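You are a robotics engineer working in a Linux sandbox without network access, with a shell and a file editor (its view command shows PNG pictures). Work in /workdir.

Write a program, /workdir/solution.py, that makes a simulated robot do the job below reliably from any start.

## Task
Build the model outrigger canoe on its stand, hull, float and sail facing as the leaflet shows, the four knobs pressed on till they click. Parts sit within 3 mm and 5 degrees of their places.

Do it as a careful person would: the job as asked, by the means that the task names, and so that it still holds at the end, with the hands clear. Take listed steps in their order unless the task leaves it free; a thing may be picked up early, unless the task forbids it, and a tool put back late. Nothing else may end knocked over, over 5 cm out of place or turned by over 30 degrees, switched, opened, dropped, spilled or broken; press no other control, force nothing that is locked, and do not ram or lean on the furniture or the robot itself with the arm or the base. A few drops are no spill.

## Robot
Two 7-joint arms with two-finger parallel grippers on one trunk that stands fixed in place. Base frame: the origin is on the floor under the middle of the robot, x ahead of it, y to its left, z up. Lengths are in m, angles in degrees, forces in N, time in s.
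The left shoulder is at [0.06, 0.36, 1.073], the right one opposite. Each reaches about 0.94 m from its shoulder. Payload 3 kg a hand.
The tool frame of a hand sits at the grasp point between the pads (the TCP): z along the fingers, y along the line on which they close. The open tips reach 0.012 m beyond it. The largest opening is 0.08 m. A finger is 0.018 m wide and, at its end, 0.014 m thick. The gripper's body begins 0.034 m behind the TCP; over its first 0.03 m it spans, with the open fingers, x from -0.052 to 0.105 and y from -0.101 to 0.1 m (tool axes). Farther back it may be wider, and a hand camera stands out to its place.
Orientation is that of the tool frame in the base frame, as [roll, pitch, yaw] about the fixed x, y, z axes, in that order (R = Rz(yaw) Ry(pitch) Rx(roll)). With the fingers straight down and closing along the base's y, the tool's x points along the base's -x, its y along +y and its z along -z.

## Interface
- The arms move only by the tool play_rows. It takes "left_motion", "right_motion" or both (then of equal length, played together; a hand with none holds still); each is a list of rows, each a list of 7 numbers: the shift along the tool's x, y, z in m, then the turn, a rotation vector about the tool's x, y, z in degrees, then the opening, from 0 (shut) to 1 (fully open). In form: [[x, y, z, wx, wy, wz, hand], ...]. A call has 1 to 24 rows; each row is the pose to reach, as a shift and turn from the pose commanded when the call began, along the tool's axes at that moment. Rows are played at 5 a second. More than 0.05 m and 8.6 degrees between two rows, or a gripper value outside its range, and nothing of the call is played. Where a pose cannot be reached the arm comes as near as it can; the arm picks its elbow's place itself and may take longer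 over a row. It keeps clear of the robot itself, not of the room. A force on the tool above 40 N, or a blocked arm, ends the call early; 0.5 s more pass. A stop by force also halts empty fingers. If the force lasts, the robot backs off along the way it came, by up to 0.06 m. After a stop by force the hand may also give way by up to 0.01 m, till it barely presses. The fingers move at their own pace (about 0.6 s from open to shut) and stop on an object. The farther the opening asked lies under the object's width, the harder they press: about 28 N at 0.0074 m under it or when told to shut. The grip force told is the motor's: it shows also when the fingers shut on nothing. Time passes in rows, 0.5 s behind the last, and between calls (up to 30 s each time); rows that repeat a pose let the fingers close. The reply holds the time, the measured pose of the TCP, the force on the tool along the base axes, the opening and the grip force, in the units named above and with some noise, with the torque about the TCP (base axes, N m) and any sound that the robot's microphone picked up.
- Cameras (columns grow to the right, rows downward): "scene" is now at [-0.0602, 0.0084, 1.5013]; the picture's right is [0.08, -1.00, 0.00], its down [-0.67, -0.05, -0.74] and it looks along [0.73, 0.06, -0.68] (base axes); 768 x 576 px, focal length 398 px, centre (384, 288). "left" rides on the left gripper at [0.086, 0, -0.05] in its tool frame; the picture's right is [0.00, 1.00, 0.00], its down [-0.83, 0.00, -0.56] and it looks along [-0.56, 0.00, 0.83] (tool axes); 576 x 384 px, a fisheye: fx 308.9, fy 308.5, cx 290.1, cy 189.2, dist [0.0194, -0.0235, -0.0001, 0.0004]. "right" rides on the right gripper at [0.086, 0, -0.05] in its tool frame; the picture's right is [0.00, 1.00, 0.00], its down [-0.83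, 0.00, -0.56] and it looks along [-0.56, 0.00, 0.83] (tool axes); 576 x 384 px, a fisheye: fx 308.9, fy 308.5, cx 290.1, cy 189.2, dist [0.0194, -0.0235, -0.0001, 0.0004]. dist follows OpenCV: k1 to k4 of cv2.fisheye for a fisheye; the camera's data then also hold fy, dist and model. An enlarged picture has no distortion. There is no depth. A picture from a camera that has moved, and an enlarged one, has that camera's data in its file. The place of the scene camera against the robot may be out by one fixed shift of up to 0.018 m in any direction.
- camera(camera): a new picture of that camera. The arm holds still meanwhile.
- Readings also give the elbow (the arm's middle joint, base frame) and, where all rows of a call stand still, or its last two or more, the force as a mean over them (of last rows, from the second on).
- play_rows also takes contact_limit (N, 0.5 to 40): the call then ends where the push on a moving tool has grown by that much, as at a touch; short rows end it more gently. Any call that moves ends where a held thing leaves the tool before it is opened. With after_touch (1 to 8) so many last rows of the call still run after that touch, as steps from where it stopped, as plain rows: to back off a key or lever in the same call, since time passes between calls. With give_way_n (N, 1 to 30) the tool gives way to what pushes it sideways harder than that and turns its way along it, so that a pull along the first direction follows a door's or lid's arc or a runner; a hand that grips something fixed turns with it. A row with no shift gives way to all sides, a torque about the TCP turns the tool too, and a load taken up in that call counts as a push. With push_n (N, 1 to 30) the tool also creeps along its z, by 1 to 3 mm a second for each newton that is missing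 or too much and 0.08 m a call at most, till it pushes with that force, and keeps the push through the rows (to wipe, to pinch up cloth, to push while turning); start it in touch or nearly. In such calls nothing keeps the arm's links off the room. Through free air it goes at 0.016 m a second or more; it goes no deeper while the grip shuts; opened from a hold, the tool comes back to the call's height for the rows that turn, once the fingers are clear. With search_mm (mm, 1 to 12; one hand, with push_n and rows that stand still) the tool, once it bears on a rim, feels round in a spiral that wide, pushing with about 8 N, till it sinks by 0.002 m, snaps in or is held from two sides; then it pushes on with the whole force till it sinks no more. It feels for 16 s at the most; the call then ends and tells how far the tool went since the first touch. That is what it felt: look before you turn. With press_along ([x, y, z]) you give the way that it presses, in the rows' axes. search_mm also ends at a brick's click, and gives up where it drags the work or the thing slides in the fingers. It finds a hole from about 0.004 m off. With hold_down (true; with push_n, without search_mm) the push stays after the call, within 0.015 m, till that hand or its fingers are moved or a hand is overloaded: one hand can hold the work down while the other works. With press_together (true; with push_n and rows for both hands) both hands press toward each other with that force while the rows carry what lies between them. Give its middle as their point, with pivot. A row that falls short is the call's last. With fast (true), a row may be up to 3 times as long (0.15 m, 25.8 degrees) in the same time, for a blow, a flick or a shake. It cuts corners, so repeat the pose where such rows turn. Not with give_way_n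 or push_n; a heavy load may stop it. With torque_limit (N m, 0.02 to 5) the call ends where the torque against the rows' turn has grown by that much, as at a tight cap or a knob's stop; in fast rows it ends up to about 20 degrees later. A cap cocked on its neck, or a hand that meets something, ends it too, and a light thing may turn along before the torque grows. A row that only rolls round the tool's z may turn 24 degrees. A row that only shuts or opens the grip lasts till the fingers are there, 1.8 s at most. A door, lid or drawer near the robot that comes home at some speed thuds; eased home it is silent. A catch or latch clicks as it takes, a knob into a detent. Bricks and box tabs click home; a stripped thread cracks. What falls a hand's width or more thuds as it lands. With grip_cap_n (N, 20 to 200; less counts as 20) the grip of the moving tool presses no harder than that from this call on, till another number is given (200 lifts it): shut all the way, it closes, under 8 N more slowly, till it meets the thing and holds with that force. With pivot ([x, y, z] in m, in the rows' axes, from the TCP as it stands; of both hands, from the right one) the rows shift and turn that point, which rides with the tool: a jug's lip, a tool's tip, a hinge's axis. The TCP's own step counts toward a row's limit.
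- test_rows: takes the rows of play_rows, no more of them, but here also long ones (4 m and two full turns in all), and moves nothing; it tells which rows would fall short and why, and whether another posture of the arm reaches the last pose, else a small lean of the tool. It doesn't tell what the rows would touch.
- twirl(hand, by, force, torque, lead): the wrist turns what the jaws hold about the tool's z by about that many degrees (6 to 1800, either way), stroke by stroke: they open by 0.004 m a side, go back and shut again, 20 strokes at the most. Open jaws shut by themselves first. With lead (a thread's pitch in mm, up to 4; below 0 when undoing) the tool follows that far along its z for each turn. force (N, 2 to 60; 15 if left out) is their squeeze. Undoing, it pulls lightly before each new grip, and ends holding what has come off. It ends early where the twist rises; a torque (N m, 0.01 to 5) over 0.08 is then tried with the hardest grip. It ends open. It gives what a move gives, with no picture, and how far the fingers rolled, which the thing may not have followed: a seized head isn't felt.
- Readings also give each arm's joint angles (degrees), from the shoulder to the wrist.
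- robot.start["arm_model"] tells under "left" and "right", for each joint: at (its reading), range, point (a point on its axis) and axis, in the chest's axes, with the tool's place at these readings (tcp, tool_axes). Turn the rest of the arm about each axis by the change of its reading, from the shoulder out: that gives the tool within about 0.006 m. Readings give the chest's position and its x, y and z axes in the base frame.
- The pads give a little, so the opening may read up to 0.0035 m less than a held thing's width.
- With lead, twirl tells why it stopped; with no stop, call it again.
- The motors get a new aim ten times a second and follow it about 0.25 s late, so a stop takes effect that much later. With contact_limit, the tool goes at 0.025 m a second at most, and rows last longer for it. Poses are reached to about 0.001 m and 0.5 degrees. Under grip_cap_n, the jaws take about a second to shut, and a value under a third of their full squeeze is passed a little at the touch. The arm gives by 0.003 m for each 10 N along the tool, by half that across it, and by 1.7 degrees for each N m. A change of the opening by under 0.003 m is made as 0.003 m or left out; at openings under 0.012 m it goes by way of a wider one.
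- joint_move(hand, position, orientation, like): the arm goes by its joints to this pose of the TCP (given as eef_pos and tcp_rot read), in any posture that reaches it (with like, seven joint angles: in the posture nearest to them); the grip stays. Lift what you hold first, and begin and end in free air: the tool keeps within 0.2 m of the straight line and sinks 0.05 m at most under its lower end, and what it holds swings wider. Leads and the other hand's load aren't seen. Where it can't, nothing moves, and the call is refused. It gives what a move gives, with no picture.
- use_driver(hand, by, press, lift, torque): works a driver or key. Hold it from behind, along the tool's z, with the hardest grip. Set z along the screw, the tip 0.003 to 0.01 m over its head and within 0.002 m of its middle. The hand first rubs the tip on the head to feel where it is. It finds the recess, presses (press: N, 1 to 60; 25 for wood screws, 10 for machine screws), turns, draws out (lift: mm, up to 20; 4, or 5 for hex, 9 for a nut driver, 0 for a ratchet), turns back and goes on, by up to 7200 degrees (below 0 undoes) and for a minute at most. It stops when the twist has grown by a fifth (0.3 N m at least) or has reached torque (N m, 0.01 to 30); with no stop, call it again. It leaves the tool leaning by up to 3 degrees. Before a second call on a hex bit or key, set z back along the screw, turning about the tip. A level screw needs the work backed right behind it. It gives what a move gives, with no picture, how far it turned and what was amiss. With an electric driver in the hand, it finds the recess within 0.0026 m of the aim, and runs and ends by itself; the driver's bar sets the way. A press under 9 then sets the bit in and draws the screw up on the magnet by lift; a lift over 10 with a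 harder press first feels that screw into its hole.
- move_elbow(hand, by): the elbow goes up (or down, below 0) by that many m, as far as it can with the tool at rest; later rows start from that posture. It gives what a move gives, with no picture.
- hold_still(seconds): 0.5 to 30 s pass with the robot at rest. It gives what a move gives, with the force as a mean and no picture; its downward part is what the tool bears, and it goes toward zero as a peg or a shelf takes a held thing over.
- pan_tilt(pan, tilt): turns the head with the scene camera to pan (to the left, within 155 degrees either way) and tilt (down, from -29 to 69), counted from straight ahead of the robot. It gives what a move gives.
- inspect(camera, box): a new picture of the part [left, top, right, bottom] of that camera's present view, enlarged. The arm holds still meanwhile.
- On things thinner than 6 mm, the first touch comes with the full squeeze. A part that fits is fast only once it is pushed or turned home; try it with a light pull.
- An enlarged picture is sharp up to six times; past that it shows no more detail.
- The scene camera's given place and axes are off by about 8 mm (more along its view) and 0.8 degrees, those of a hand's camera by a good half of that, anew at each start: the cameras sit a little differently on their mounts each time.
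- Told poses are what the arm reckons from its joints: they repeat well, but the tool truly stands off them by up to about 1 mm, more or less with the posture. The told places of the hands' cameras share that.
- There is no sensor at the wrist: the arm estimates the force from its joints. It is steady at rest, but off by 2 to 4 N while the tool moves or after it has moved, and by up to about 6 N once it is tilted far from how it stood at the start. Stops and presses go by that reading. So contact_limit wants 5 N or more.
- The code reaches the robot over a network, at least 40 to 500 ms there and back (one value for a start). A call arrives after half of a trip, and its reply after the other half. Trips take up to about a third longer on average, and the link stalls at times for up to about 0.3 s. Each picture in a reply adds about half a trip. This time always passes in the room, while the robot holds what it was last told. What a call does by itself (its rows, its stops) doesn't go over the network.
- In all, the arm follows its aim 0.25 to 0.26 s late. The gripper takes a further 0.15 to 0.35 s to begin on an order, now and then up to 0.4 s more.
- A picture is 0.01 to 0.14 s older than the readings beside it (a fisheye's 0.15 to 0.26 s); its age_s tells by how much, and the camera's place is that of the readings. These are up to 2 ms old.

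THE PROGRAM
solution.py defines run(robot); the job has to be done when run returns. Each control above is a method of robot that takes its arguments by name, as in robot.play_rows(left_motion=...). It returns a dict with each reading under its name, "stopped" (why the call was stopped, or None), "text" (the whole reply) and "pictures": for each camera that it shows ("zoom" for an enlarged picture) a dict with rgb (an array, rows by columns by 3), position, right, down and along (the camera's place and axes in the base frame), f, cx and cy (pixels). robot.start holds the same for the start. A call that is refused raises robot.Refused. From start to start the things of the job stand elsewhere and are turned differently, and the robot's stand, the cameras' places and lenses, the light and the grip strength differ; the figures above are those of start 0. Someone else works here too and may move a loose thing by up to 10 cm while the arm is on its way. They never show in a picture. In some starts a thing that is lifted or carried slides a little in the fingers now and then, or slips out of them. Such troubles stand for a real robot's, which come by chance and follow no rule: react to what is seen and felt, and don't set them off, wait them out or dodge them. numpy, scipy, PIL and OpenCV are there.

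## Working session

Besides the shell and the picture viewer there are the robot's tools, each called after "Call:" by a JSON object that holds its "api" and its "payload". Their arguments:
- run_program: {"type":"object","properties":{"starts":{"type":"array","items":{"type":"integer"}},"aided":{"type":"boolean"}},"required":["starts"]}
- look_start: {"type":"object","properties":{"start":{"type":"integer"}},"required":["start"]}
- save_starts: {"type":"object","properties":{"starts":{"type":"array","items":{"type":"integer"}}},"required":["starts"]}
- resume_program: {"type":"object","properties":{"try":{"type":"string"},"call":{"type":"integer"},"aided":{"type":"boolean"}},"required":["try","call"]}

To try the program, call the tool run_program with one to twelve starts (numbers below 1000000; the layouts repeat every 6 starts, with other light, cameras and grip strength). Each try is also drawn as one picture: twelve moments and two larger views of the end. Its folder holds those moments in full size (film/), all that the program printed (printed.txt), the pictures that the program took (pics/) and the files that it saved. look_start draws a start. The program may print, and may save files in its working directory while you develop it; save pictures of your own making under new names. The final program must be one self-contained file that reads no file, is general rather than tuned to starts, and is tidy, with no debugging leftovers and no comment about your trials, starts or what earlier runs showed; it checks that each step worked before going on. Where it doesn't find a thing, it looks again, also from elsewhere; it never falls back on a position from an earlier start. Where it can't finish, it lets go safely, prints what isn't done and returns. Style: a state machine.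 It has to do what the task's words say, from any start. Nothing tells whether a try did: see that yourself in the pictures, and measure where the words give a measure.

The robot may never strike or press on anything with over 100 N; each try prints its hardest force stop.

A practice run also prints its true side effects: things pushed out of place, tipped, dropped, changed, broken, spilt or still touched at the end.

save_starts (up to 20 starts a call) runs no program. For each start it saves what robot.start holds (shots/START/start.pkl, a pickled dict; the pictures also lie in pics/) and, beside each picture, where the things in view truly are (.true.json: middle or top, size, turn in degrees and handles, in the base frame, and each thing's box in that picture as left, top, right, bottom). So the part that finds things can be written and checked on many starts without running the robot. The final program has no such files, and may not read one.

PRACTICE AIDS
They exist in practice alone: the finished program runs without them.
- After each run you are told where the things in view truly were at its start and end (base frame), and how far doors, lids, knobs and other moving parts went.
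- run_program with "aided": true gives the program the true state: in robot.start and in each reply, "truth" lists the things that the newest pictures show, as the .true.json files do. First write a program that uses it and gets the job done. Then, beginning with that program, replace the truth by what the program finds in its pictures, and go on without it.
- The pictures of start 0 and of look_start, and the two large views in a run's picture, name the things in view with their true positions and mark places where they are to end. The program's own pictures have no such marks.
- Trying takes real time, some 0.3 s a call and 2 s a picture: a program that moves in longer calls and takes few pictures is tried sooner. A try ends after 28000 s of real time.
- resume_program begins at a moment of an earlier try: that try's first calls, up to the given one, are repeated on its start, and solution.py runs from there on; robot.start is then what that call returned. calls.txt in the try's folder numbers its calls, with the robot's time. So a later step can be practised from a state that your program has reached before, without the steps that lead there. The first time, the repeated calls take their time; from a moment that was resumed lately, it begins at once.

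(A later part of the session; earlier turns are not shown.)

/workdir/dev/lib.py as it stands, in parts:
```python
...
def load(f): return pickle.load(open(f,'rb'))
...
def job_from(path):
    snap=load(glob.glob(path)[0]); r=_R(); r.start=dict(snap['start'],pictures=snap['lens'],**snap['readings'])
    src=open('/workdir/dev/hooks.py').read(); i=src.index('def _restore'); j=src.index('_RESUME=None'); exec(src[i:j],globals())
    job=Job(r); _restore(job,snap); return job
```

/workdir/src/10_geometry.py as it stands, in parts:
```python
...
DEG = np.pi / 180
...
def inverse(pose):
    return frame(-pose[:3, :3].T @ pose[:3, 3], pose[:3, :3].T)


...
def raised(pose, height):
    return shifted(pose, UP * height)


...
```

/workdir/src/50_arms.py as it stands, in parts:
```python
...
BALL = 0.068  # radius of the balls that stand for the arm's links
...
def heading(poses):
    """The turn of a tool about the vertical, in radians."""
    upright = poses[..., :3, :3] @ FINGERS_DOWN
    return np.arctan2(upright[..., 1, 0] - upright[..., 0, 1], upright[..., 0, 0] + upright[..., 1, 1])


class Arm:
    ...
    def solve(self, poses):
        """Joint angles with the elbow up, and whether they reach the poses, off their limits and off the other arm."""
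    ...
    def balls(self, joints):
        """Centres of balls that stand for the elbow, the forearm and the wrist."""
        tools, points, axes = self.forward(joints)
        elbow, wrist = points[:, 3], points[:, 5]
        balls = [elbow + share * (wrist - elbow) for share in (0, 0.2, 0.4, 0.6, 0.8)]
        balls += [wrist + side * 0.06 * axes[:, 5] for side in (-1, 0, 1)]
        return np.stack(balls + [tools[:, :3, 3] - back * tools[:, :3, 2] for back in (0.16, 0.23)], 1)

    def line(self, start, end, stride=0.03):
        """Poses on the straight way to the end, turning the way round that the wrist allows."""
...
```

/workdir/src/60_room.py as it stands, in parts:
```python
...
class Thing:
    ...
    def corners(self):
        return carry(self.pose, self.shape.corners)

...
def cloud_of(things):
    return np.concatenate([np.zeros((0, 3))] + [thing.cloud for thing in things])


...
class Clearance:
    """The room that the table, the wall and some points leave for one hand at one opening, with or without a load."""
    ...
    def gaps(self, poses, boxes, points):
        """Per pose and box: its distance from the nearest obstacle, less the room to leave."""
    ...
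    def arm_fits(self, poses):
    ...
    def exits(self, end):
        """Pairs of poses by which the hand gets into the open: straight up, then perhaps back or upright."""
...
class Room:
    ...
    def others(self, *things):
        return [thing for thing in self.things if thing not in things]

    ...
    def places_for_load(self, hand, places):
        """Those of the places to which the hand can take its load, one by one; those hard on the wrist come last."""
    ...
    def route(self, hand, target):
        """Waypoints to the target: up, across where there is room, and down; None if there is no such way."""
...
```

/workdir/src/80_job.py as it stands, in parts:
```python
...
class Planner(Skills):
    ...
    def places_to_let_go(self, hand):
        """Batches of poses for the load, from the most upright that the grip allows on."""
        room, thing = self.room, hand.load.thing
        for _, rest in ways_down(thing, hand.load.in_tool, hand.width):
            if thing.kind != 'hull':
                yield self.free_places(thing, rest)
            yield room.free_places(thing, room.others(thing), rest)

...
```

```bash
cd /workdir; sed -n 1,40p runs/049_start48/log.txt | cut -c1-260; cat dev/sim.py
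```

```text
== calibrate  (call 0, 0s cpu)
c1 1.6 play_rows l 5  [ 549.7  291.  1119.8] yaw 0 F [ 0.1 -1.4 -0.3] w 79.9 g 0 j3 -4 j7 8 ey 0.36 
c2 2.7 play_rows l 2  [ 549.9  290.1 1119.5] yaw 0 F [ 0.1 -1.3 -0.3] w 79.9 g 0 j3 -4 j7 9 ey 0.36 
c4 view 1 left f=324
c5 5.4 play_rows l 2  [ 549.9  290.2 1119.5] yaw 0 F [ 0.2 -1.4 -0.1] w 20.0 g 0 j3 -4 j7 9 ey 0.36 
c7 view 2 left f=578
c8 8.8 play_rows r 3  [ 529.8 -159.8 1130.7] yaw -0 F [-1.8  0.   1.3] w 79.9 g 0 j3 13 j7 22 ey -0.34 
c9 9.8 play_rows r 2  [ 529.8 -159.9 1130.4] yaw -0 F [-2.4 -0.2  1.7] w 79.9 g 0 j3 13 j7 22 ey -0.34 
c11 view 3 right f=324
c12 13.1 play_rows r 2  [ 529.8 -159.9 1130.4] yaw -0 F [-2.4 -0.1  1.6] w 20.4 g 0 j3 13 j7 22 ey -0.34 
c14 view 4 right f=575
== survey  (call 14, 2s cpu)
c15 17.6 play_rows r 6  [ 436.4 -331.9 1061.3] yaw -0 F [-0.1  1.2  0.7] w 20.4 g 0 j3 1 j7 4 ey -0.36 
c16 18.4 play_rows r 1  [ 419.6 -360.1 1049. ] yaw -0 F [-0.1 -1.   0.8] w 20.4 g 0 j3 -2 j7 1 ey -0.36 
c17 20.0 play_rows l 3  [ 550.1  289.9 1120.2] yaw 0 F [1.4 0.1 0.8] w 0.0 g 24 j3 -2 j7 12 ey 0.37 
c18 21.0 play_rows l 2  [ 550.1  290.  1120.5] yaw 0 F [1.2 0.3 0.7] w 0.0 g 23 j3 -2 j7 12 ey 0.37 
c20 view 5 left f=285
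c21 24.5 play_rows l 6  [ 474.5  485.1 1067.9] yaw 0 F [ 0.7 -1.6 -0.1] w 0.0 g 24 j3 -19 j7 -11 ey 0.39 
c22 26.0 joint_move l   [ 474.6  485.2 1067.5] yaw 0 F [-0.5 -1.4 -0.1] w 0.0 g 23 j3 -1 j7 -18 ey 0.35 
c23 27.0 play_rows l 2  [ 450.1  549.6 1050. ] yaw -0 F [ 0.  -1.  -0.9] w 0.0 g 24 j3 -6 j7 -25 ey 0.36 
c24 29.5 play_rows r 6  [ 514.9 -187.8 1119.1] yaw 0 F [-1.1  0.7  1. ] w 0.0 g 22 j3 15 j7 22 ey -0.34 
c25 30.3 play_rows r 1  [ 530.1 -160.9 1129.7] yaw -0 F [-1.6 -0.2  1.5] w 0.0 g 23 j3 17 j7 25 ey -0.34 
c26 31.6 joint_move r   [ 529.9 -161.  1130.1] yaw 0 F [-1.3  0.6  2.4] w 0.0 g 23 j3 3 j7 30 ey -0.36 
c27 32.6 play_rows r 2  [ 530.1 -160.9 1130.2] yaw -0 F [-1.4  0.7  2.3] w 0.0 g 23 j3 3 j7 30 ey -0.36 
c29 view 6 right f=285
    stand [804.  91. 751.] -92 0 None 
    hull [645.  61. 772.] -81 0 None 
    leaflet [1032.   23.  872.] -89 0 None 
    holder [ 797. -230.  756.] -115 0 None 
    sail [ 850. -256.  860.] 155 0 None 
    float [868. 280. 772.] 0 0 None 
    cover [843. 445. 763.] 35 0 None 
    cover [828. 350. 763.] 161 0 None 
    seat [607. 308. 749.] 96 0 None 
    seat [708. 401. 749.] 88 0 None 
    boom [ 810. -152.  745.] -178 0 None 
    boom [790. -93. 745.] -10 0 None 
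    knob [ 641. -246.  747.] 47 0 None 
    knob [ 656. -195.  747.] 79 0 None 
    knob [ 698. -167.  747.] 100 0 None 
"""sim.py first last [v] [drop=kind]: planning-only runs on real (0-5) and jittered (>=100) layouts; >=1000 with a moved thing"""
exec(open('/workdir/dev/lib.py').read())
snap=load('/workdir/runs/023_start0/s0214_pick.pkl')
RANGES=dict(stand=[(812,88,-90,22,18,13)],hull=[(648,57,-90,32,32,11)],holder=[(808,-250,180,35,40,30)],float=[(865,272,0,90,10,6)],
 cover=[(850,350,180,85,15,35),(810,455,0,90,18,40)],seat=[(660,335,-90,65,45,35),(740,385,-90,90,60,40)],boom=[(815,-92,0,60,28,12),(820,-155,0,45,18,10)],
 knob=[(640,-200,0,65,60,180),(660,-220,0,65,70,180),(690,-140,0,80,85,180),(730,-220,0,80,80,180)])
def layout(s):
    if s<100 or s>=1000:
        L=[Thing(k,p) for k,p in truth(1002+s%6)]
        sail=[t for t in L if t.kind=='sail'][0]
        if not any(t.kind=='holder' for t in L):
            sail.pose=flat(0.861-0.059*.99,-0.255+0.009,0.7475,171); L.append(Thing('holder',raised(sail.pose,-0.0075)))
        if not any(t.kind=='leaflet' for t in L): L.append(Thing('leaflet',flat(1.045,0.025,0.74,-90)))
        return L
    r=np.random.default_rng(s)
    L=[Thing('leaflet',flat(1.045,0.025,0.74,-90))]
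    for k,rs in RANGES.items():
        for x,y,a,dx,dy,da in rs:
            for n in range(300):
                u=r.uniform(-1,1,3); p=flat((x+u[0]*dx)*MM,(y+u[1]*dy)*MM,0.74,a+u[2]*da)@frame(-SHAPES[k].middle*[1,1,0])
                new=[Thing(k,p)]+([Thing('sail',raised(p,0.0075))] if k=='holder' else [])
                if cKDTree(cloud_of([t for t in L if t.kind!='sail'])[:,:2]).query(new[0].cloud[:,:2])[0].min()>(0.018 if k not in('stand',) else 0.002): break
            else: return layout(100+(s*7+1)%900)
            L+=new
    return L
def com(shape):
    v=np.array([ConvexHull(b[0]).volume for b in shape.blocks]); return v@np.array([b[0].mean(0) for b in shape.blocks])/v.sum()
def settle(shape,R):
    c=com(shape); E=shape.extremes-c; r=np.random.default_rng(0); h=lambda Rs:-(Rs[:,2]@E.T).min(1)
    for size in [0.03]*120+[0.01]*30+[0.002]*30:
        Rs=Rotation.from_rotvec(r.normal(size=(60,3))*[size,size,0]).as_matrix()@R; Rs[0]=R; R=Rs[h(Rs).argmin()]
    return R
def fall(t,R,spread):
    """rest the thing on the table or the stand's plate near its xy"""
    R=settle(t.shape,R); others=J.room.others(t) if t in J.room.things else J.room.things; stand=J.room.the('stand')
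    tree=cKDTree(cloud_of([o for o in J.world if o is not t and o.kind!='stand'])); m=t.middle.copy(); st=cKDTree(stand.cloud)
    for n in range(3000):
        p=frame(rotation=R); p[:3,3]=m-R@t.shape.middle+np.r_[RNG.normal(size=2)*(spread+n*1e-4),0]
        loc=carry(inverse(stand.pose),carry(p,com(t.shape))); on=np.all(np.abs(loc[:2])<[0.125,0.075])
        p[2,3]+=0.74+0.016*on-carry(p,t.shape.extremes)[:,2].min(); c=Thing(t.kind,p).cloud
        if c[:,0].min()>0.53 and tree.query(c)[0].min()>0.002 and (on or st.query(c)[0].min()>0.002): break
    t.pose=p
    if t.kind=='boom' and p[2,2]<0: t.pose=p@frame(2*t.shape.middle,turn('x',180))
    t.astray=bool(lean_of(t.pose)>3 or on or t.kind=='sail')
    if not t.astray: t.pose=flat(*t.pose[:2,3],0.74,yaw_of(t.pose))
    J.trace.append(f'<{t.kind} lean {lean_of(t.pose):.0f}{" ON" if on else ""} {(t.middle[:2]*1e3).round()}>')
class Robot:
    class Refused(Exception): pass
    def __init__(s): s.start=dict(snap['start'],pictures=snap['lens'],**snap['readings'])
def setpose(h,p):
    h.readings[h.side+'_eef_pos']=p[:3,3]; h.readings[h.side+'_tcp_rot']=Rotation.from_matrix(p[:3,:3]).as_euler('xyz',degrees=True)
    if h.load: h.load.thing.pose=p@h.load.in_tool
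def play(self,poses,**o):
    if not self.arm.solve(np.array(poses))[1].all(): J.notes.append('IK!'+J.state+' '+str(J.step and J.step.name)+' '+str((np.array(poses)[~self.arm.solve(np.array(poses))[1]][-1,:3,3]*1e3).round()))
    if self.load and J.drop_in is not None and J.state in('bring','put_down','hold_aside') and self.load.thing.kind==J.drop:
        J.drop_in-=len(poses)
        if J.drop_in<=0:
            setpose(self,poses[J.drop_in-1]); J.drop_in=None; self.readings[self.side+'_grip_width']=0; t=self.load.thing
            R=Rotation.random(random_state=RNG).as_matrix() if t.shape.radius<0.07 else t.pose[:3,:3]@turn('x',RNG.choice([-90,90]))
            fall(t,R,0.015); raise Dropped(t.kind+' dropped')
    setpose(self,poses[-1]); w=self.opening
    if w==0 and getattr(J,'closing',None) and len(poses)==2 and np.allclose(*poses): w=J.closing-0.001; J.closing=None
    elif w==0 and self.load: w=self.load.width
    self.readings[self.side+'_grip_width']=w; self.readings[self.side+'_joint angles']=np.zeros(7)
    return dict(stopped=None,text='snap')
Hand.play=play; Hand.look=lambda *a,**k:type('V',(),dict(tint_at=lambda s,p:0))(); Hand.calibrate=lambda s:setattr(s,'trust',1)
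def find(s,v,t,sp):
    if t.kind==J.move and s.state=='pick':
        J.move=None
        for n in range(300):
            a=RNG.uniform(0,6.28); d=RNG.uniform(0.03,0.1); p=shifted(t.pose,(d*np.cos(a),d*np.sin(a),0)); c=Thing(t.kind,p).cloud
            pts=cloud_of([o for o in J.world if o is not t]); pts=pts[pts[:,2]<c[:,2].max()+0.003]
            if c[:,0].min()>0.54 and cKDTree(pts[:,:2]).query(c[:,:2])[0].min()>0.008:
                t.pose=p; s.room.forget(t); J.trace.append(f'<moved {t.kind} {(t.middle[:2]*1e3).round()}>'); raise Lost('moved')
    return t.pose
Skills.see=find; Skills.find_load=Job.look_at_joint=lambda *a,**k:None
_ci=Skills.close_in
def ci(s,t,p):
    s.closing=p.width; w=t.pose@p.grip; s.trace.append(f'[{p.hand.side[0]} {np.degrees(np.arcsin(w[2,0])):.0f}/{np.degrees(np.arcsin(w[2,1])):.0f}]'); return _ci(s,t,p)
Skills.close_in=ci
_sd=Skills.set_down
def sd(s,hand,places):
    t=hand.load.thing; _sd(s,hand,places)
    if t.astray or lean_of(t.pose)>1:
        s.trace.append(f'(let go lean {lean_of(t.pose):.0f} fall {t.corners[:,2].min()*1e3-740:.0f})'); fall(t,t.pose[:3,:3],0.001)
Skills.set_down=sd
def measure_table(room,views): room.front,room.right,room.left=0.525,-0.535,0.69
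def take_stock(room,views,kinds): room.things+=[t for t in J.world if t not in room.things and t.kind in kinds and not t.astray]
def confirm(*a): pass
def leads(room,views,kind): return [t.middle for t in J.world if t not in room.things and t.kind==kind]
def recognise(room,views,kind):
    if len(views)<3: J.notes.append(f'{len(views)} views')
    return next(t for t in J.world if t not in room.things and t.kind==kind)
def say(*w): J.notes.append(' '.join(map(str,w)))
_src=[n for n,f in vars(Job).items() if callable(f)]
def _wrap(n):
    f=getattr(Job,n)
    def w(s):
        s.state=n
        if n in('pick','pick_aside','slide_stand','recover','hold_up'): s.trace.append(n.replace('pick','p')+':'+(s.thing.kind if s.thing and n[0]=='p' else ''))
        if n=='recover': s.patience-=8
        return f(s)
    setattr(Job,n,w)
for n in _src[_src.index('calibrate'):]:
    if n!='set_aside': _wrap(n)
def plot(L,f='/workdir/pics/m.png'):
    im=np.full((500,1100,3),255,np.uint8)
    for t in L:
        for p in t.cloud: cv2.circle(im,(int((0.55-p[1])*1000),int((1.0-p[0])*1000)),1,(int(min(255,(p[2]-.74)*2500)),100,0 if not t.step else 255),-1)
    Image.fromarray(im).save(f)
if __name__=='__main__':
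  opt=dict(a.split('=') for a in sys.argv[3:] if '=' in a); V='v' in sys.argv
  for s in range(int(sys.argv[1]),int(sys.argv[2])+1):
    RNG=np.random.default_rng(s); J=Job(Robot()); J.world=layout(s); J.notes=[]; J.trace=['']; t0=time.time()
    pick=lambda k:(opt[k].split(',')[s%len(opt[k].split(','))] if k in opt else None)
    J.drop,J.move=pick('drop'),pick('move'); J.drop_in=int(RNG.integers(1,30*KIT[J.drop])) if J.drop else None
    for side,h in J.hands.items(): setpose(h,tool_pose(REST[side]))
    J.run(); ok=any(n.startswith('The canoe is built') for n in J.notes)
    tr=J.trace if V else [t for i,t in enumerate(J.trace) if t.startswith(('p_a','slide','hold','<','(')) or J.trace[i-1].startswith('p_a')]
    print(s,'OK' if ok else 'FAIL',round(time.time()-t0),[n[:70] for n in dict.fromkeys(J.notes) if n!='The canoe is built.' and 'dropped' not in n and 'moved' not in n],' '.join(tr),flush=True)
    if not ok and V: plot(J.world)
```

```bash
cd /workdir; cat > /tmp/ey.py <<'E'
import re,glob,numpy as np
rows=[]
for f in sorted(glob.glob('runs/049_*/log.txt')+glob.glob('runs/051_*/log.txt')):
    prev={}; st=''
    for l in open(f):
        if l.startswith('=='): st=l.split()[1]
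        m=re.match(r'c(\d+) [\d.]+ (\w+) (\w) (\d*).*\[\s*([-\d.]+)\s+([-\d.]+)\s+([-\d.]+)\s*\] yaw (-?\d+) .* j3 (-?\d+) j7 (-?\d+) ey (-?[\d.]+)',l)
        if not m: continue
        c,name,h,n,x,y,z,yaw,j3,j7,ey=m.groups(); cur=(float(x),float(y),float(z),int(yaw),int(j3),int(j7),float(ey))
        if h in prev and name=='play_rows': rows.append((f[5:17],int(c),st,h,int(n),prev[h],cur))
        prev[h]=cur
R=[r for r in rows if r[3]=='r']
R.sort(key=lambda r:r[6][6])
for r in R[:30]: print(r)
for run in('049','051'):
    e=np.array([r[6][6] for r in R if r[0][:3]==run]); print(run,len(e),[(t,(e<=t).sum()) for t in(-.40,-.41,-.42,-.43,-.44,-.45)])
E
python3 /tmp/ey.py
```

```text
('051_start8/l', 384, 'review', 'r', 5, (717.2, -242.2, 838.1, 14, 12, 41, -0.38), (718.1, -245.3, 836.7, 34, 35, 2, -0.45))
('049_start56/', 101, 'put_down', 'r', 12, (611.0, -61.3, 773.9, -7, 8, 53, -0.26), (624.4, -273.7, 785.9, 60, 32, -32, -0.44))
('049_start48/', 99, 'hold_aside', 'r', 13, (587.6, -276.4, 823.5, -19, 14, 37, -0.36), (601.7, -278.4, 832.1, 68, 31, -42, -0.41))
('049_start50/', 31, 'pick_aside', 'r', 6, (528.8, -160.5, 1130.2, 0, 1, 30, -0.36), (435.3, -331.2, 1061.3, 0, -12, 11, -0.41))
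('049_start50/', 32, 'pick_aside', 'r', 1, (435.3, -331.2, 1061.3, 0, -12, 11, -0.41), (419.8, -360.1, 1050.9, 0, -16, 8, -0.41))
('049_start52/', 90, 'pick', 'r', 4, (491.2, -227.7, 1008.9, 26, -14, -6, -0.37), (420.3, -360.9, 1050.2, 0, -16, 8, -0.41))
('049_start55/', 97, 'hold_aside', 'r', 13, (599.2, -329.6, 836.7, 4, 15, 6, -0.38), (605.6, -296.9, 833.4, 90, 29, -67, -0.41))
('049_start56/', 31, 'pick_aside', 'r', 6, (530.3, -160.4, 1130.3, 0, 2, 30, -0.36), (435.3, -331.7, 1061.0, 0, -13, 11, -0.41))
('049_start56/', 32, 'pick_aside', 'r', 1, (435.3, -331.7, 1061.0, 0, -13, 11, -0.41), (419.5, -359.9, 1050.5, 0, -15, 8, -0.41))
('049_start58/', 91, 'pick', 'r', 4, (490.8, -229.5, 1007.4, 26, -11, -7, -0.37), (419.7, -359.2, 1050.5, 0, -16, 9, -0.41))
('051_start0/l', 31, 'survey', 'r', 1, (436.5, -332.0, 1062.6, 0, -12, 11, -0.4), (419.5, -361.0, 1049.4, 0, -14, 7, -0.41))
('051_start0/l', 315, 'pick_aside', 'r', 6, (566.3, -175.5, 903.1, -36, -10, 39, -0.3), (442.1, -333.9, 1028.7, -5, -18, 15, -0.41))
('051_start0/l', 342, 'review', 'r', 6, (529.8, -160.3, 1131.2, 0, 3, 30, -0.36), (434.7, -331.0, 1061.7, 0, -13, 11, -0.41))
('051_start0/l', 343, 'review', 'r', 1, (434.7, -331.0, 1061.7, 0, -13, 11, -0.41), (420.4, -360.7, 1050.3, 0, -15, 8, -0.41))
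('051_start1/l', 32, 'survey', 'r', 1, (435.6, -330.9, 1060.3, 0, -11, 10, -0.4), (419.8, -360.0, 1050.4, 0, -14, 7, -0.41))
('051_start3/l', 30, 'survey', 'r', 6, (529.5, -160.8, 1130.1, 0, 1, 30, -0.36), (435.4, -332.2, 1061.6, 0, -12, 10, -0.41))
('051_start3/l', 31, 'survey', 'r', 1, (435.4, -332.2, 1061.6, 0, -12, 10, -0.41), (419.4, -359.5, 1050.1, 0, -15, 8, -0.41))
('051_start3/l', 263, 'put_down', 'r', 1, (643.3, -231.0, 843.3, 28, 11, -84, -0.4), (648.4, -235.2, 846.6, 30, 11, -85, -0.41))
('051_start3/l', 266, 'put_down', 'r', 2, (648.4, -235.2, 846.6, 30, 11, -85, -0.41), (649.2, -236.2, 835.7, 30, 11, -85, -0.41))
('051_start3/l', 267, 'put_down', 'r', 5, (649.2, -236.2, 835.7, 30, 11, -85, -0.41), (649.7, -236.1, 827.9, 30, 11, -86, -0.41))
('051_start3/l', 268, 'put_down', 'r', 2, (649.7, -236.1, 827.9, 30, 11, -86, -0.41), (649.6, -236.3, 827.2, 30, 11, -86, -0.41))
('051_start3/l', 269, 'put_down', 'r', 5, (649.6, -236.3, 827.2, 30, 11, -86, -0.41), (649.1, -236.5, 867.0, 30, 11, -83, -0.41))
('051_start3/l', 270, 'put_down', 'r', 2, (649.1, -236.5, 867.0, 30, 11, -83, -0.41), (649.2, -236.4, 866.9, 30, 11, -83, -0.41))
('051_start4/l', 30, 'survey', 'r', 6, (529.6, -159.6, 1129.8, 0, 4, 30, -0.36), (436.1, -331.6, 1061.6, 0, -12, 10, -0.41))
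('051_start4/l', 31, 'survey', 'r', 1, (436.1, -331.6, 1061.6, 0, -12, 10, -0.41), (420.3, -360.3, 1050.4, 0, -14, 7, -0.41))
('051_start5/l', 31, 'survey', 'r', 1, (434.3, -331.8, 1061.6, 0, -12, 11, -0.4), (420.5, -360.5, 1049.8, 0, -15, 8, -0.41))
('051_start5/l', 70, 'review', 'r', 1, (435.9, -331.2, 1061.3, 0, -11, 10, -0.4), (420.0, -360.0, 1050.5, 0, -14, 7, -0.41))
('051_start5/l', 116, 'review', 'r', 6, (529.9, -161.5, 1129.7, 0, 3, 30, -0.36), (435.8, -330.8, 1060.6, 0, -12, 10, -0.41))
('051_start5/l', 117, 'review', 'r', 1, (435.8, -330.8, 1060.6, 0, -12, 10, -0.41), (420.2, -360.2, 1050.7, 0, -14, 7, -0.41))
('051_start5/l', 330, 'put_down', 'r', 12, (599.0, -246.8, 796.0, 85, 10, -70, -0.34), (599.1, -246.9, 795.9, 157, 30, -141, -0.41))
049 2529 [(-0.4, np.int64(13)), (-0.41, np.int64(9)), (-0.42, np.int64(1)), (-0.43, np.int64(1)), (-0.44, np.int64(1)), (-0.45, np.int64(0))]
051 962 [(-0.4, np.int64(43)), (-0.41, np.int64(28)), (-0.42, np.int64(1)), (-0.43, np.int64(1)), (-0.44, np.int64(1)), (-0.45, np.int64(1))]
```

```bash
cd /workdir; grep -n "^c38[0-9] " runs/051_start8/log.txt | cut -c1-250; echo; grep -n "^c\(9[7-9]\|10[0-4]\) " runs/049_start56/log.txt | cut -c1-250; sed -n '381,386p' runs/051_start8/calls.txt | cut -c1-600
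```

```text
392:c380 702.0 play_rows r 5  [ 714.8 -231.   836.5] yaw -30 F [-0.4  0.3 -1.7] w 80.0 g 0 j3 -10 j7 89 ey -0.29 
393:c382 view 57 right f=357
394:c383 706.9 play_rows r 6  [ 717.2 -242.2  838.1] yaw 14 F [ 2.1 -1.  -1.3] w 80.0 g 0 j3 12 j7 41 ey -0.38 
395:c384 709.4 play_rows r 5  [ 718.1 -245.3  836.7] yaw 34 F [ 1. -1. -1.] w 80.0 g 0 j3 35 j7 2 ey -0.45 the right forearm leant on something, up to 49 N | hardest press of base, trunk or arm so far: 40 N | stops so far: 1 | stopped in row 5 (right
396:c385 710.9 play_rows r 3  [ 716.6 -242.8  837.5] yaw 14 F [ 1.2  0.8 -1.2] w 80.0 g 0 j3 8 j7 32 ey -0.37 hardest press of base, trunk or arm so far: 40 N | stops so far: 1
398:c386 712.7 play_rows r 5  [ 716.8 -242.5  877.1] yaw 14 F [ 1.   0.5 -2. ] w 80.0 g 0 j3 16 j7 28 ey -0.38 hardest press of base, trunk or arm so far: 40 N | stops so far: 1
400:c387 715.7 play_rows r 6  [ 555.8 -286.3  967.2] yaw 9 F [-0.6 -1.3 -1.2] w 80.0 g 0 j3 50 j7 -10 ey -0.32 hardest press of base, trunk or arm so far: 40 N | stops so far: 1
401:c388 717.3 joint_move r   [ 556.  -286.6  967.1] yaw 9 F [ 1.1 -1.2 -1.7] w 80.0 g 0 j3 35 j7 -6 ey -0.33 hardest press of base, trunk or arm so far: 40 N | stops so far: 1
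402:c389 718.7 joint_move r   [ 555.8 -286.4  967.2] yaw 9 F [ 1.7 -0.6 -1.3] w 80.0 g 0 j3 20 j7 -3 ey -0.34 hardest press of base, trunk or arm so far: 40 N | stops so far: 1

120:c97 144.3 play_rows r 2  [611.3 -61.1 754.9] yaw -7 F [-1.   1.4  1.3] w 14.8 g 31 j3 7 j7 54 ey -0.25 
121:c98 145.6 play_rows r 3  [611.  -61.3 773.9] yaw -7 F [-0.9  2.3  1.4] w 14.8 g 30 j3 8 j7 53 ey -0.26 
122:c100 view 19 right f=281
125:c101 153.1 play_rows r 12  [ 624.4 -273.7  785.9] yaw 60 F [0.2 0.3 0.8] w 14.8 g 31 j3 32 j7 -32 ey -0.44 
126:c102 154.5 joint_move r   [ 624.8 -273.5  785.7] yaw 60 F [0.5 0.3 1.3] w 14.8 g 31 j3 17 j7 -50 ey -0.38 
127:c103 155.8 joint_move r   [ 624.5 -273.9  786.3] yaw 60 F [-0.3  0.4  0.8] w 14.8 g 31 j3 1 j7 -67 ey -0.33 
128:c104 156.6 play_rows r 1  [ 624.8 -273.6  774.4] yaw 60 F [-0.1  0.8  2.3] w 14.8 g 32 j3 2 j7 -68 ey -0.33 
381 703.3 s hold_still
382 703.5 s inspect
383 706.9 s play_rows
384 709.4 s play_rows
385 710.9 s play_rows
386 712.7 s play_rows
```

```bash
cd /workdir; grep -n -A14 "^c58[6] " runs/051_start5/log.txt | cut -c1-220; cat > /tmp/p.py <<'E'
exec(open('/workdir/dev/lib.py').read())
import cProfile,pstats
J=job_from('/workdir/runs/051_start4/s0561_put_down.pkl'); hand=J.hand; room=J.room; thing=hand.load.thing; back=inverse(hand.load.in_tool)
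t0=time.time()
for k,batch in enumerate(J.places_to_let_go(hand)):
    t1=time.time(); ps=list(itertools.islice(room.places_for_load(hand,batch),6)); t2=time.time()
    print(k,len(batch),len(ps),'%.1f'%(t2-t1),flush=True)
    for p in ps[:2]:
        t1=time.time(); r=room.route(hand,raised(p,0.02)@back); print('   route',r is not None,'%.1f'%(time.time()-t1),flush=True)
    if time.time()-t0>100: break
E
export OMP_NUM_THREADS=1 OPENBLAS_NUM_THREADS=1; python3 /tmp/p.py
```

```text
605:c586 1015.0 play_rows l 3  [651.9 449.8 775.7] yaw 133 F [-3.1  0.9 -1.5] w 48.0 g 44 j3 1 j7 42 ey 0.42 
606-c588 view 87 left f=272
607-   fit seat q 0.91 p 0.89 c 1.00 n 77 d [ 0.33 -0.09  0.47  0.31  0.23  0.3 ] at [663.7 437.3 771.9] 123.6 [-39.1  41.9]
608-== put_down bow cover (call 588, 202s cpu)
609-c589 1023.5 play_rows l 6  [651.6 446.4 776.3] yaw 100 F [-0.7  1.2  0.4] w 48.0 g 45 j3 -6 j7 45 ey 0.41 
610-c590 1025.6 play_rows l 7  [651.3 442.6 776.8] yaw 60 F [-2.6  0.8 -0.6] w 48.0 g 45 j3 -10 j7 30 ey 0.39 
611-c591 1028.7 play_rows l 12  [650.4 434.1 779.2] yaw -6 F [-1.2 -0.6 -1.2] w 48.0 g 45 j3 -4 j7 -17 ey 0.38 
612-c592 1031.6 play_rows l 11  [650.  428.7 779.8] yaw -68 F [-2.   1.7  1.1] w 48.0 g 45 j3 32 j7 -87 ey 0.50 
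613-c593 1033.0 joint_move l   [649.8 428.7 779.2] yaw -68 F [-0.7  1.  -1.7] w 48.0 g 45 j3 19 j7 -102 ey 0.45 
614-c594 1034.5 joint_move l   [650.8 428.7 779.7] yaw -68 F [-3.   2.3 -2. ] w 48.0 g 45 j3 -0 j7 -115 ey 0.40 
615-c595 1036.0 play_rows l 4  [648.7 426.1 780.4] yaw -90 F [-2.5 -0.5 -0.1] w 39.6 g 0 j3 3 j7 -132 ey 0.42 
616-c596 DROP left [648.7 426.1 780.2] head pan, tilt: [5.0, 43.2]
617-== recover bow cover (call 596, 207s cpu)
618-c597 1037.8 play_rows l 5  [648.7 426.3 781.4] yaw -90 F [-2.7  0.9 -1. ] w 0.0 g 35 j3 3 j7 -132 ey 0.42 stopped in row 1 (left hand): the held thing left the tool; the commanded pose is now the measured one
619-c598 1038.7 play_rows l 1  [648.7 426.4 780. ] yaw -90 F [-2.8  1.1 -2. ] w 0.0 g 35 j3 3 j7 -132 ey 0.42 
0 671 6 0.2
   route False 82.3
   route False 106.4
```

```bash
cd /workdir; cat > /tmp/p.py <<'E'
exec(open('/workdir/dev/lib.py').read())
J=job_from('/workdir/runs/051_start4/s0561_put_down.pkl'); hand=J.hand; room=J.room; thing=hand.load.thing; back=inverse(hand.load.in_tool)
batch=next(J.places_to_let_go(hand)); ps=list(itertools.islice(room.places_for_load(hand,batch),6))
print(hand.pose, hand.joints/DEG, thing.middle, thing.corners[:,1].min(), room.right)
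cl=Clearance(room,hand,max(hand.width,hand.opening),cloud_of(room.others(thing)),hand.load)
ex=list(cl.exits(hand.pose)); print(len(ex))
for p in ps:
    t=raised(p,0.02)@back; e2=list(cl.exits(t)); print(t[:3,3],heading(t)/DEG,t[:3,2],hand.arm.solve(t[None])[0]/DEG,len(e2))
    for a,b in((ex[0],e2[0]),(ex[-1],e2[-1])):
        poses=[a[1]]+hand.arm.line(a[1],b[1],0.02); j,ok=hand.arm.solve(np.array(poses))
        print('   ',cl.gaps(poses,cl.boxes,cl.points).min(),ok.astype(int),cl.arm_fits(poses), (hand.arm.balls(j)[...,1].min()-BALL).round(3))
for e in ex: print(e[1][:3,3],e[1][:3,2])
E
export OMP_NUM_THREADS=1 OPENBLAS_NUM_THREADS=1; python3 /tmp/p.py; sed -n '551,575p' runs/051_start4/log.txt | cut -c1-200
```

```text
[[-0.989  0.132 -0.061  0.715]
 [ 0.125  0.987  0.101 -0.368]
 [ 0.073  0.092 -0.993  0.779]
 [ 0.     0.     0.     1.   ]] [  9.5  45.1 -12.3  97.3  21.3  43.9  -8.3] [ 0.673 -0.361  0.768] -0.37651397269021963 -0.5378221572680917
24
[ 0.664 -0.377  0.841] -143.80841522361632 [-0.078 -0.933 -0.352] [[  15.3     46.323    0.      95.398  -61.878   85.567 -166.679]] 24
    0.013860301327777162 [1 1 1 1 1 1 1 1 1 1 1 1 1 1 1 1 1 1 1 1 1 1 1 1 1 1 1 1 1 1 1 1 1 1 1 1 1 1 1 1] False -0.546
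    0.013860301327777162 [1 1 1 1 1 1 1 1 1 1 1 1 1 1 1 1 1 1 1 1 1 1 1 1 1 1 1 1 1 1 1 1 1 1 1 1 1 1 1 1] False -0.554
[ 0.664 -0.352  0.841] -143.80841522361632 [-0.078 -0.933 -0.352] [[  17.632   47.358    0.      93.409  -60.052   87.306 -166.805]] 24
    0.0037528384401176165 [1 1 1 1 1 1 1 1 1 1 1 1 1 1 1 1 1 1 1 1 1 1 1 1 1 1 1 1 1 1 1 1 1 1 1 1 1 1 1 1] False -0.537
    0.015 [1 1 1 1 1 1 1 1 1 1 1 1 1 1 1 1 1 1 1 1 1 1 1 1 1 1 1 1 1 1 1 1 1 1 1 1 1 1 1 1] False -0.546
[ 0.639 -0.377  0.841] -143.80841522361632 [-0.078 -0.933 -0.352] [[  15.784   43.088    0.     101.302  -61.706   84.561 -164.18 ]] 24
    0.013860301327777273 [1 1 1 1 1 1 1 1 1 1 1 1 1 1 1 1 1 1 1 1 1 1 1 1 1 1 1 1 1 1 1 1 1 1 1 1 1 1 1 1] False -0.545
    0.013860301327777273 [1 1 1 1 1 1 1 1 1 1 1 1 1 1 1 1 1 1 1 1 1 1 1 1 1 1 1 1 1 1 1 1 1 1 1 1 1 1 1 1] False -0.553
[ 0.639 -0.352  0.841] -143.80841522361632 [-0.078 -0.933 -0.352] [[  18.194   44.077    0.      99.392  -59.749   86.249 -164.289]] 24
    0.015 [1 1 1 1 1 1 1 1 1 1 1 1 1 1 1 1 1 1 1 1 1 1 1 1 1 1 1 1 1 1 1 1 1 1 1 1 1 1 1 1] False -0.536
    0.015 [1 1 1 1 1 1 1 1 1 1 1 1 1 1 1 1 1 1 1 1 1 1 1 1 1 1 1 1 1 1 1 1 1 1 1 1 1 1 1 1] False -0.545
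[ 0.664 -0.402  0.841] -143.80841522361632 [-0.078 -0.933 -0.352] [[  12.922   45.453    0.      97.082  -63.761   83.897 -166.622]] 24
    0.004244916712392581 [1 1 1 1 1 1 1 1 1 1 1 1 1 1 1 1 1 1 1 1 1 1 1 1 1 1 1 1 1 1 1 1 1 1 1 1 1 1 1 1] False -0.555
    0.004244916712392581 [1 1 1 1 1 1 1 1 1 1 1 1 1 1 1 1 1 1 1 1 1 1 1 1 1 1 1 1 1 1 1 1 1 1 1 1 1 1 1 1] False -0.562
[ 0.639 -0.402  0.841] -143.80841522361632 [-0.078 -0.933 -0.352] [[  13.32    42.254    0.     102.923  -63.724   82.939 -164.132]] 24
    0.004244916712392581 [1 1 1 1 1 1 1 1 1 1 1 1 1 1 1 1 1 1 1 1 1 1 1 1 1 1 1 1 1 1 1 1 1 1 1 1 1 1 1 1] False -0.555
    0.004244916712392581 [1 1 1 1 1 1 1 1 1 1 1 1 1 1 1 1 1 1 1 1 1 1 1 1 1 1 1 1 1 1 1 1 1 1 1 1 1 1 1 1] False -0.561
[ 0.715 -0.368  0.779] [-0.061  0.101 -0.993]
[ 0.635 -0.368  0.819] [-0.061  0.101 -0.993]
[ 0.515 -0.368  0.879] [-0.061  0.101 -0.993]
[ 0.715 -0.368  0.799] [-0.061  0.101 -0.993]
[ 0.635 -0.368  0.839] [-0.061  0.101 -0.993]
[ 0.515 -0.368  0.899] [-0.061  0.101 -0.993]
[ 0.715 -0.368  0.819] [-0.061  0.101 -0.993]
[ 0.635 -0.368  0.859] [-0.061  0.101 -0.993]
[ 0.515 -0.368  0.919] [-0.061  0.101 -0.993]
[ 0.715 -0.368  0.844] [-0.061  0.101 -0.993]
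[ 0.635 -0.368  0.884] [-0.061  0.101 -0.993]
[ 0.515 -0.368  0.944] [-0.061  0.101 -0.993]
[ 0.715 -0.368  0.874] [-0.061  0.101 -0.993]
[ 0.635 -0.368  0.914] [-0.061  0.101 -0.993]
[ 0.515 -0.368  0.974] [-0.061  0.101 -0.993]
[ 0.715 -0.368  0.919] [-0.061  0.101 -0.993]
[ 0.635 -0.368  0.959] [-0.061  0.101 -0.993]
[ 0.515 -0.368  1.019] [-0.061  0.101 -0.993]
[ 0.715 -0.368  0.979] [-0.061  0.101 -0.993]
[ 0.635 -0.368  1.019] [-0.061  0.101 -0.993]
[ 0.515 -0.368  1.079] [-0.061  0.101 -0.993]
[ 0.715 -0.368  1.049] [-0.061  0.101 -0.993]
[ 0.635 -0.368  1.089] [-0.061  0.101 -0.993]
[ 0.515 -0.368  1.149] [-0.061  0.101 -0.993]
== put_down bow cover (call 561, 189s cpu)
c562 1099.2 play_rows r 12  [ 681.4 -365.6  876.7] yaw 48 F [0.5 0.8 0.3] w 9.5 g 32 j3 -7 j7 -51 ey -0.35 
c563 1103.4 play_rows r 13  [ 636.9 -362.7  913.8] yaw 124 F [-0.7  0.8 -0.8] w 9.5 g 32 j3 3 j7 -124 ey -0.37 
c564 1105.7 play_rows r 3  [ 637.  -363.7  885.9] yaw 124 F [ 0.9  1.2 -1.1] w 9.5 g 32 j3 4 j7 -126 ey -0.37 
c565 1107.2 play_rows r 3  [ 635.7 -362.2  859.8] yaw 124 F [ 2.6  0.9 -0.7] w 9.5 g 32 j3 4 j7 -126 ey -0.38 
c566 1108.7 play_rows r 2  [ 637.2 -363.6  841.8] yaw 124 F [ 2.4  1.6 -2.5] w 9.5 g 32 j3 5 j7 -124 ey -0.38 
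c568 view 86 right f=240
   fit boom q 0.89 p 0.92 c 0.85 n 205 d [-0.05 -0.11 -0.15  0.21  0.09  0.01] at [ 636.7 -391.3  807.4] -77.8 [-26.4 -35. ]
c569 1112.4 play_rows r 2  [ 635.9 -362.2  829.7] yaw 124 F [ 3.   1.8 -1.3] w 9.5 g 32 j3 5 j7 -124 ey -0.38 
c570 1114.1 play_rows r 4 {'contact_limit': 8} [ 635.9 -362.3  821.7] yaw 124 F [ 1.9  2.8 -1.1] w 9.5 g 33 j3 5 j7 -124 ey -0.38 
c571 1115.7 play_rows r 2  [ 635.8 -362.7  821.5] yaw 124 F [ 1.7  2.2 -2. ] w 17.5 g 0 j3 5 j7 -124 ey -0.38 
c572 1117.6 play_rows r 5  [ 635.8 -362.5  861.8] yaw 124 F [ 2.9  1.4 -3.2] w 17.5 g 0 j3 5 j7 -124 ey -0.38 
c573 1134.5 play_rows r 3  [ 635.9 -363.1  891.6] yaw 124 F [ 1.9  0.9 -0.9] w 79.6 g 0 j3 3 j7 -126 ey -0.38 
c574 1136.2 play_rows r 4  [ 636.2 -361.9  921.5] yaw 124 F [ 0.6  1.2 -0.9] w 79.6 g 0 j3 3 j7 -125 ey -0.37 
c575 1138.5 play_rows r 7  [ 636.3 -368.9  938.1] yaw 96 F [ 0.  -0.9 -0.6] w 79.6 g 0 j3 0 j7 -99 ey -0.36 
c576 1140.7 play_rows r 6  [ 638.  -378.2  932.1] yaw 54 F [-0.5  1.4 -1.5] w 79.6 g 0 j3 -4 j7 -62 ey -0.36 
c577 1143.0 play_rows r 7  [ 638.3 -387.1  925.8] yaw 12 F [-0.9  0.2  0.1] w 79.6 g 0 j3 -9 j7 -20 ey -0.36 
c578 1145.1 play_rows r 6  [ 639.5 -395.5  920. ] yaw -29 F [-0.8  1.5  0.7] w 79.6 g 0 j3 -18 j7 26 ey -0.34 
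c579 1146.8 joint_move r   [ 639.7 -395.9  919.9] yaw -29 F [-1.3  1.   0.3] w 79.6 g 0 j3 -0 j7 32 ey -0.37 
c580 1148.2 play_rows r 3  [ 639.8 -399.   918.4] yaw -44 F [-1.   1.7 -0.4] w 79.6 g 0 j3 -4 j7 49 ey -0.36 
c582 view 87 right f=388
c583 1158.7 play_rows r 6  [ 640.  -393.1  917.6] yaw 0 F [-0.3  0.   0.2] w 79.6 g 0 j3 7 j7 -2 ey -0.38 
c584 1160.5 play_rows r 5  [ 640.4 -388.5  918.2] yaw 37 F [ 0.5 -0.1  1. ] w 79.6 g 0 j3 16 j7 -46 ey -0.39 
c585 1162.1 joint_move r   [ 640.2 -388.6  917.8] yaw 37 F [-0.4  0.4  0.4] w 79.6 g 0 j3 0 j7 -50 ey -0.37 
c587 view 88 right f=389
```

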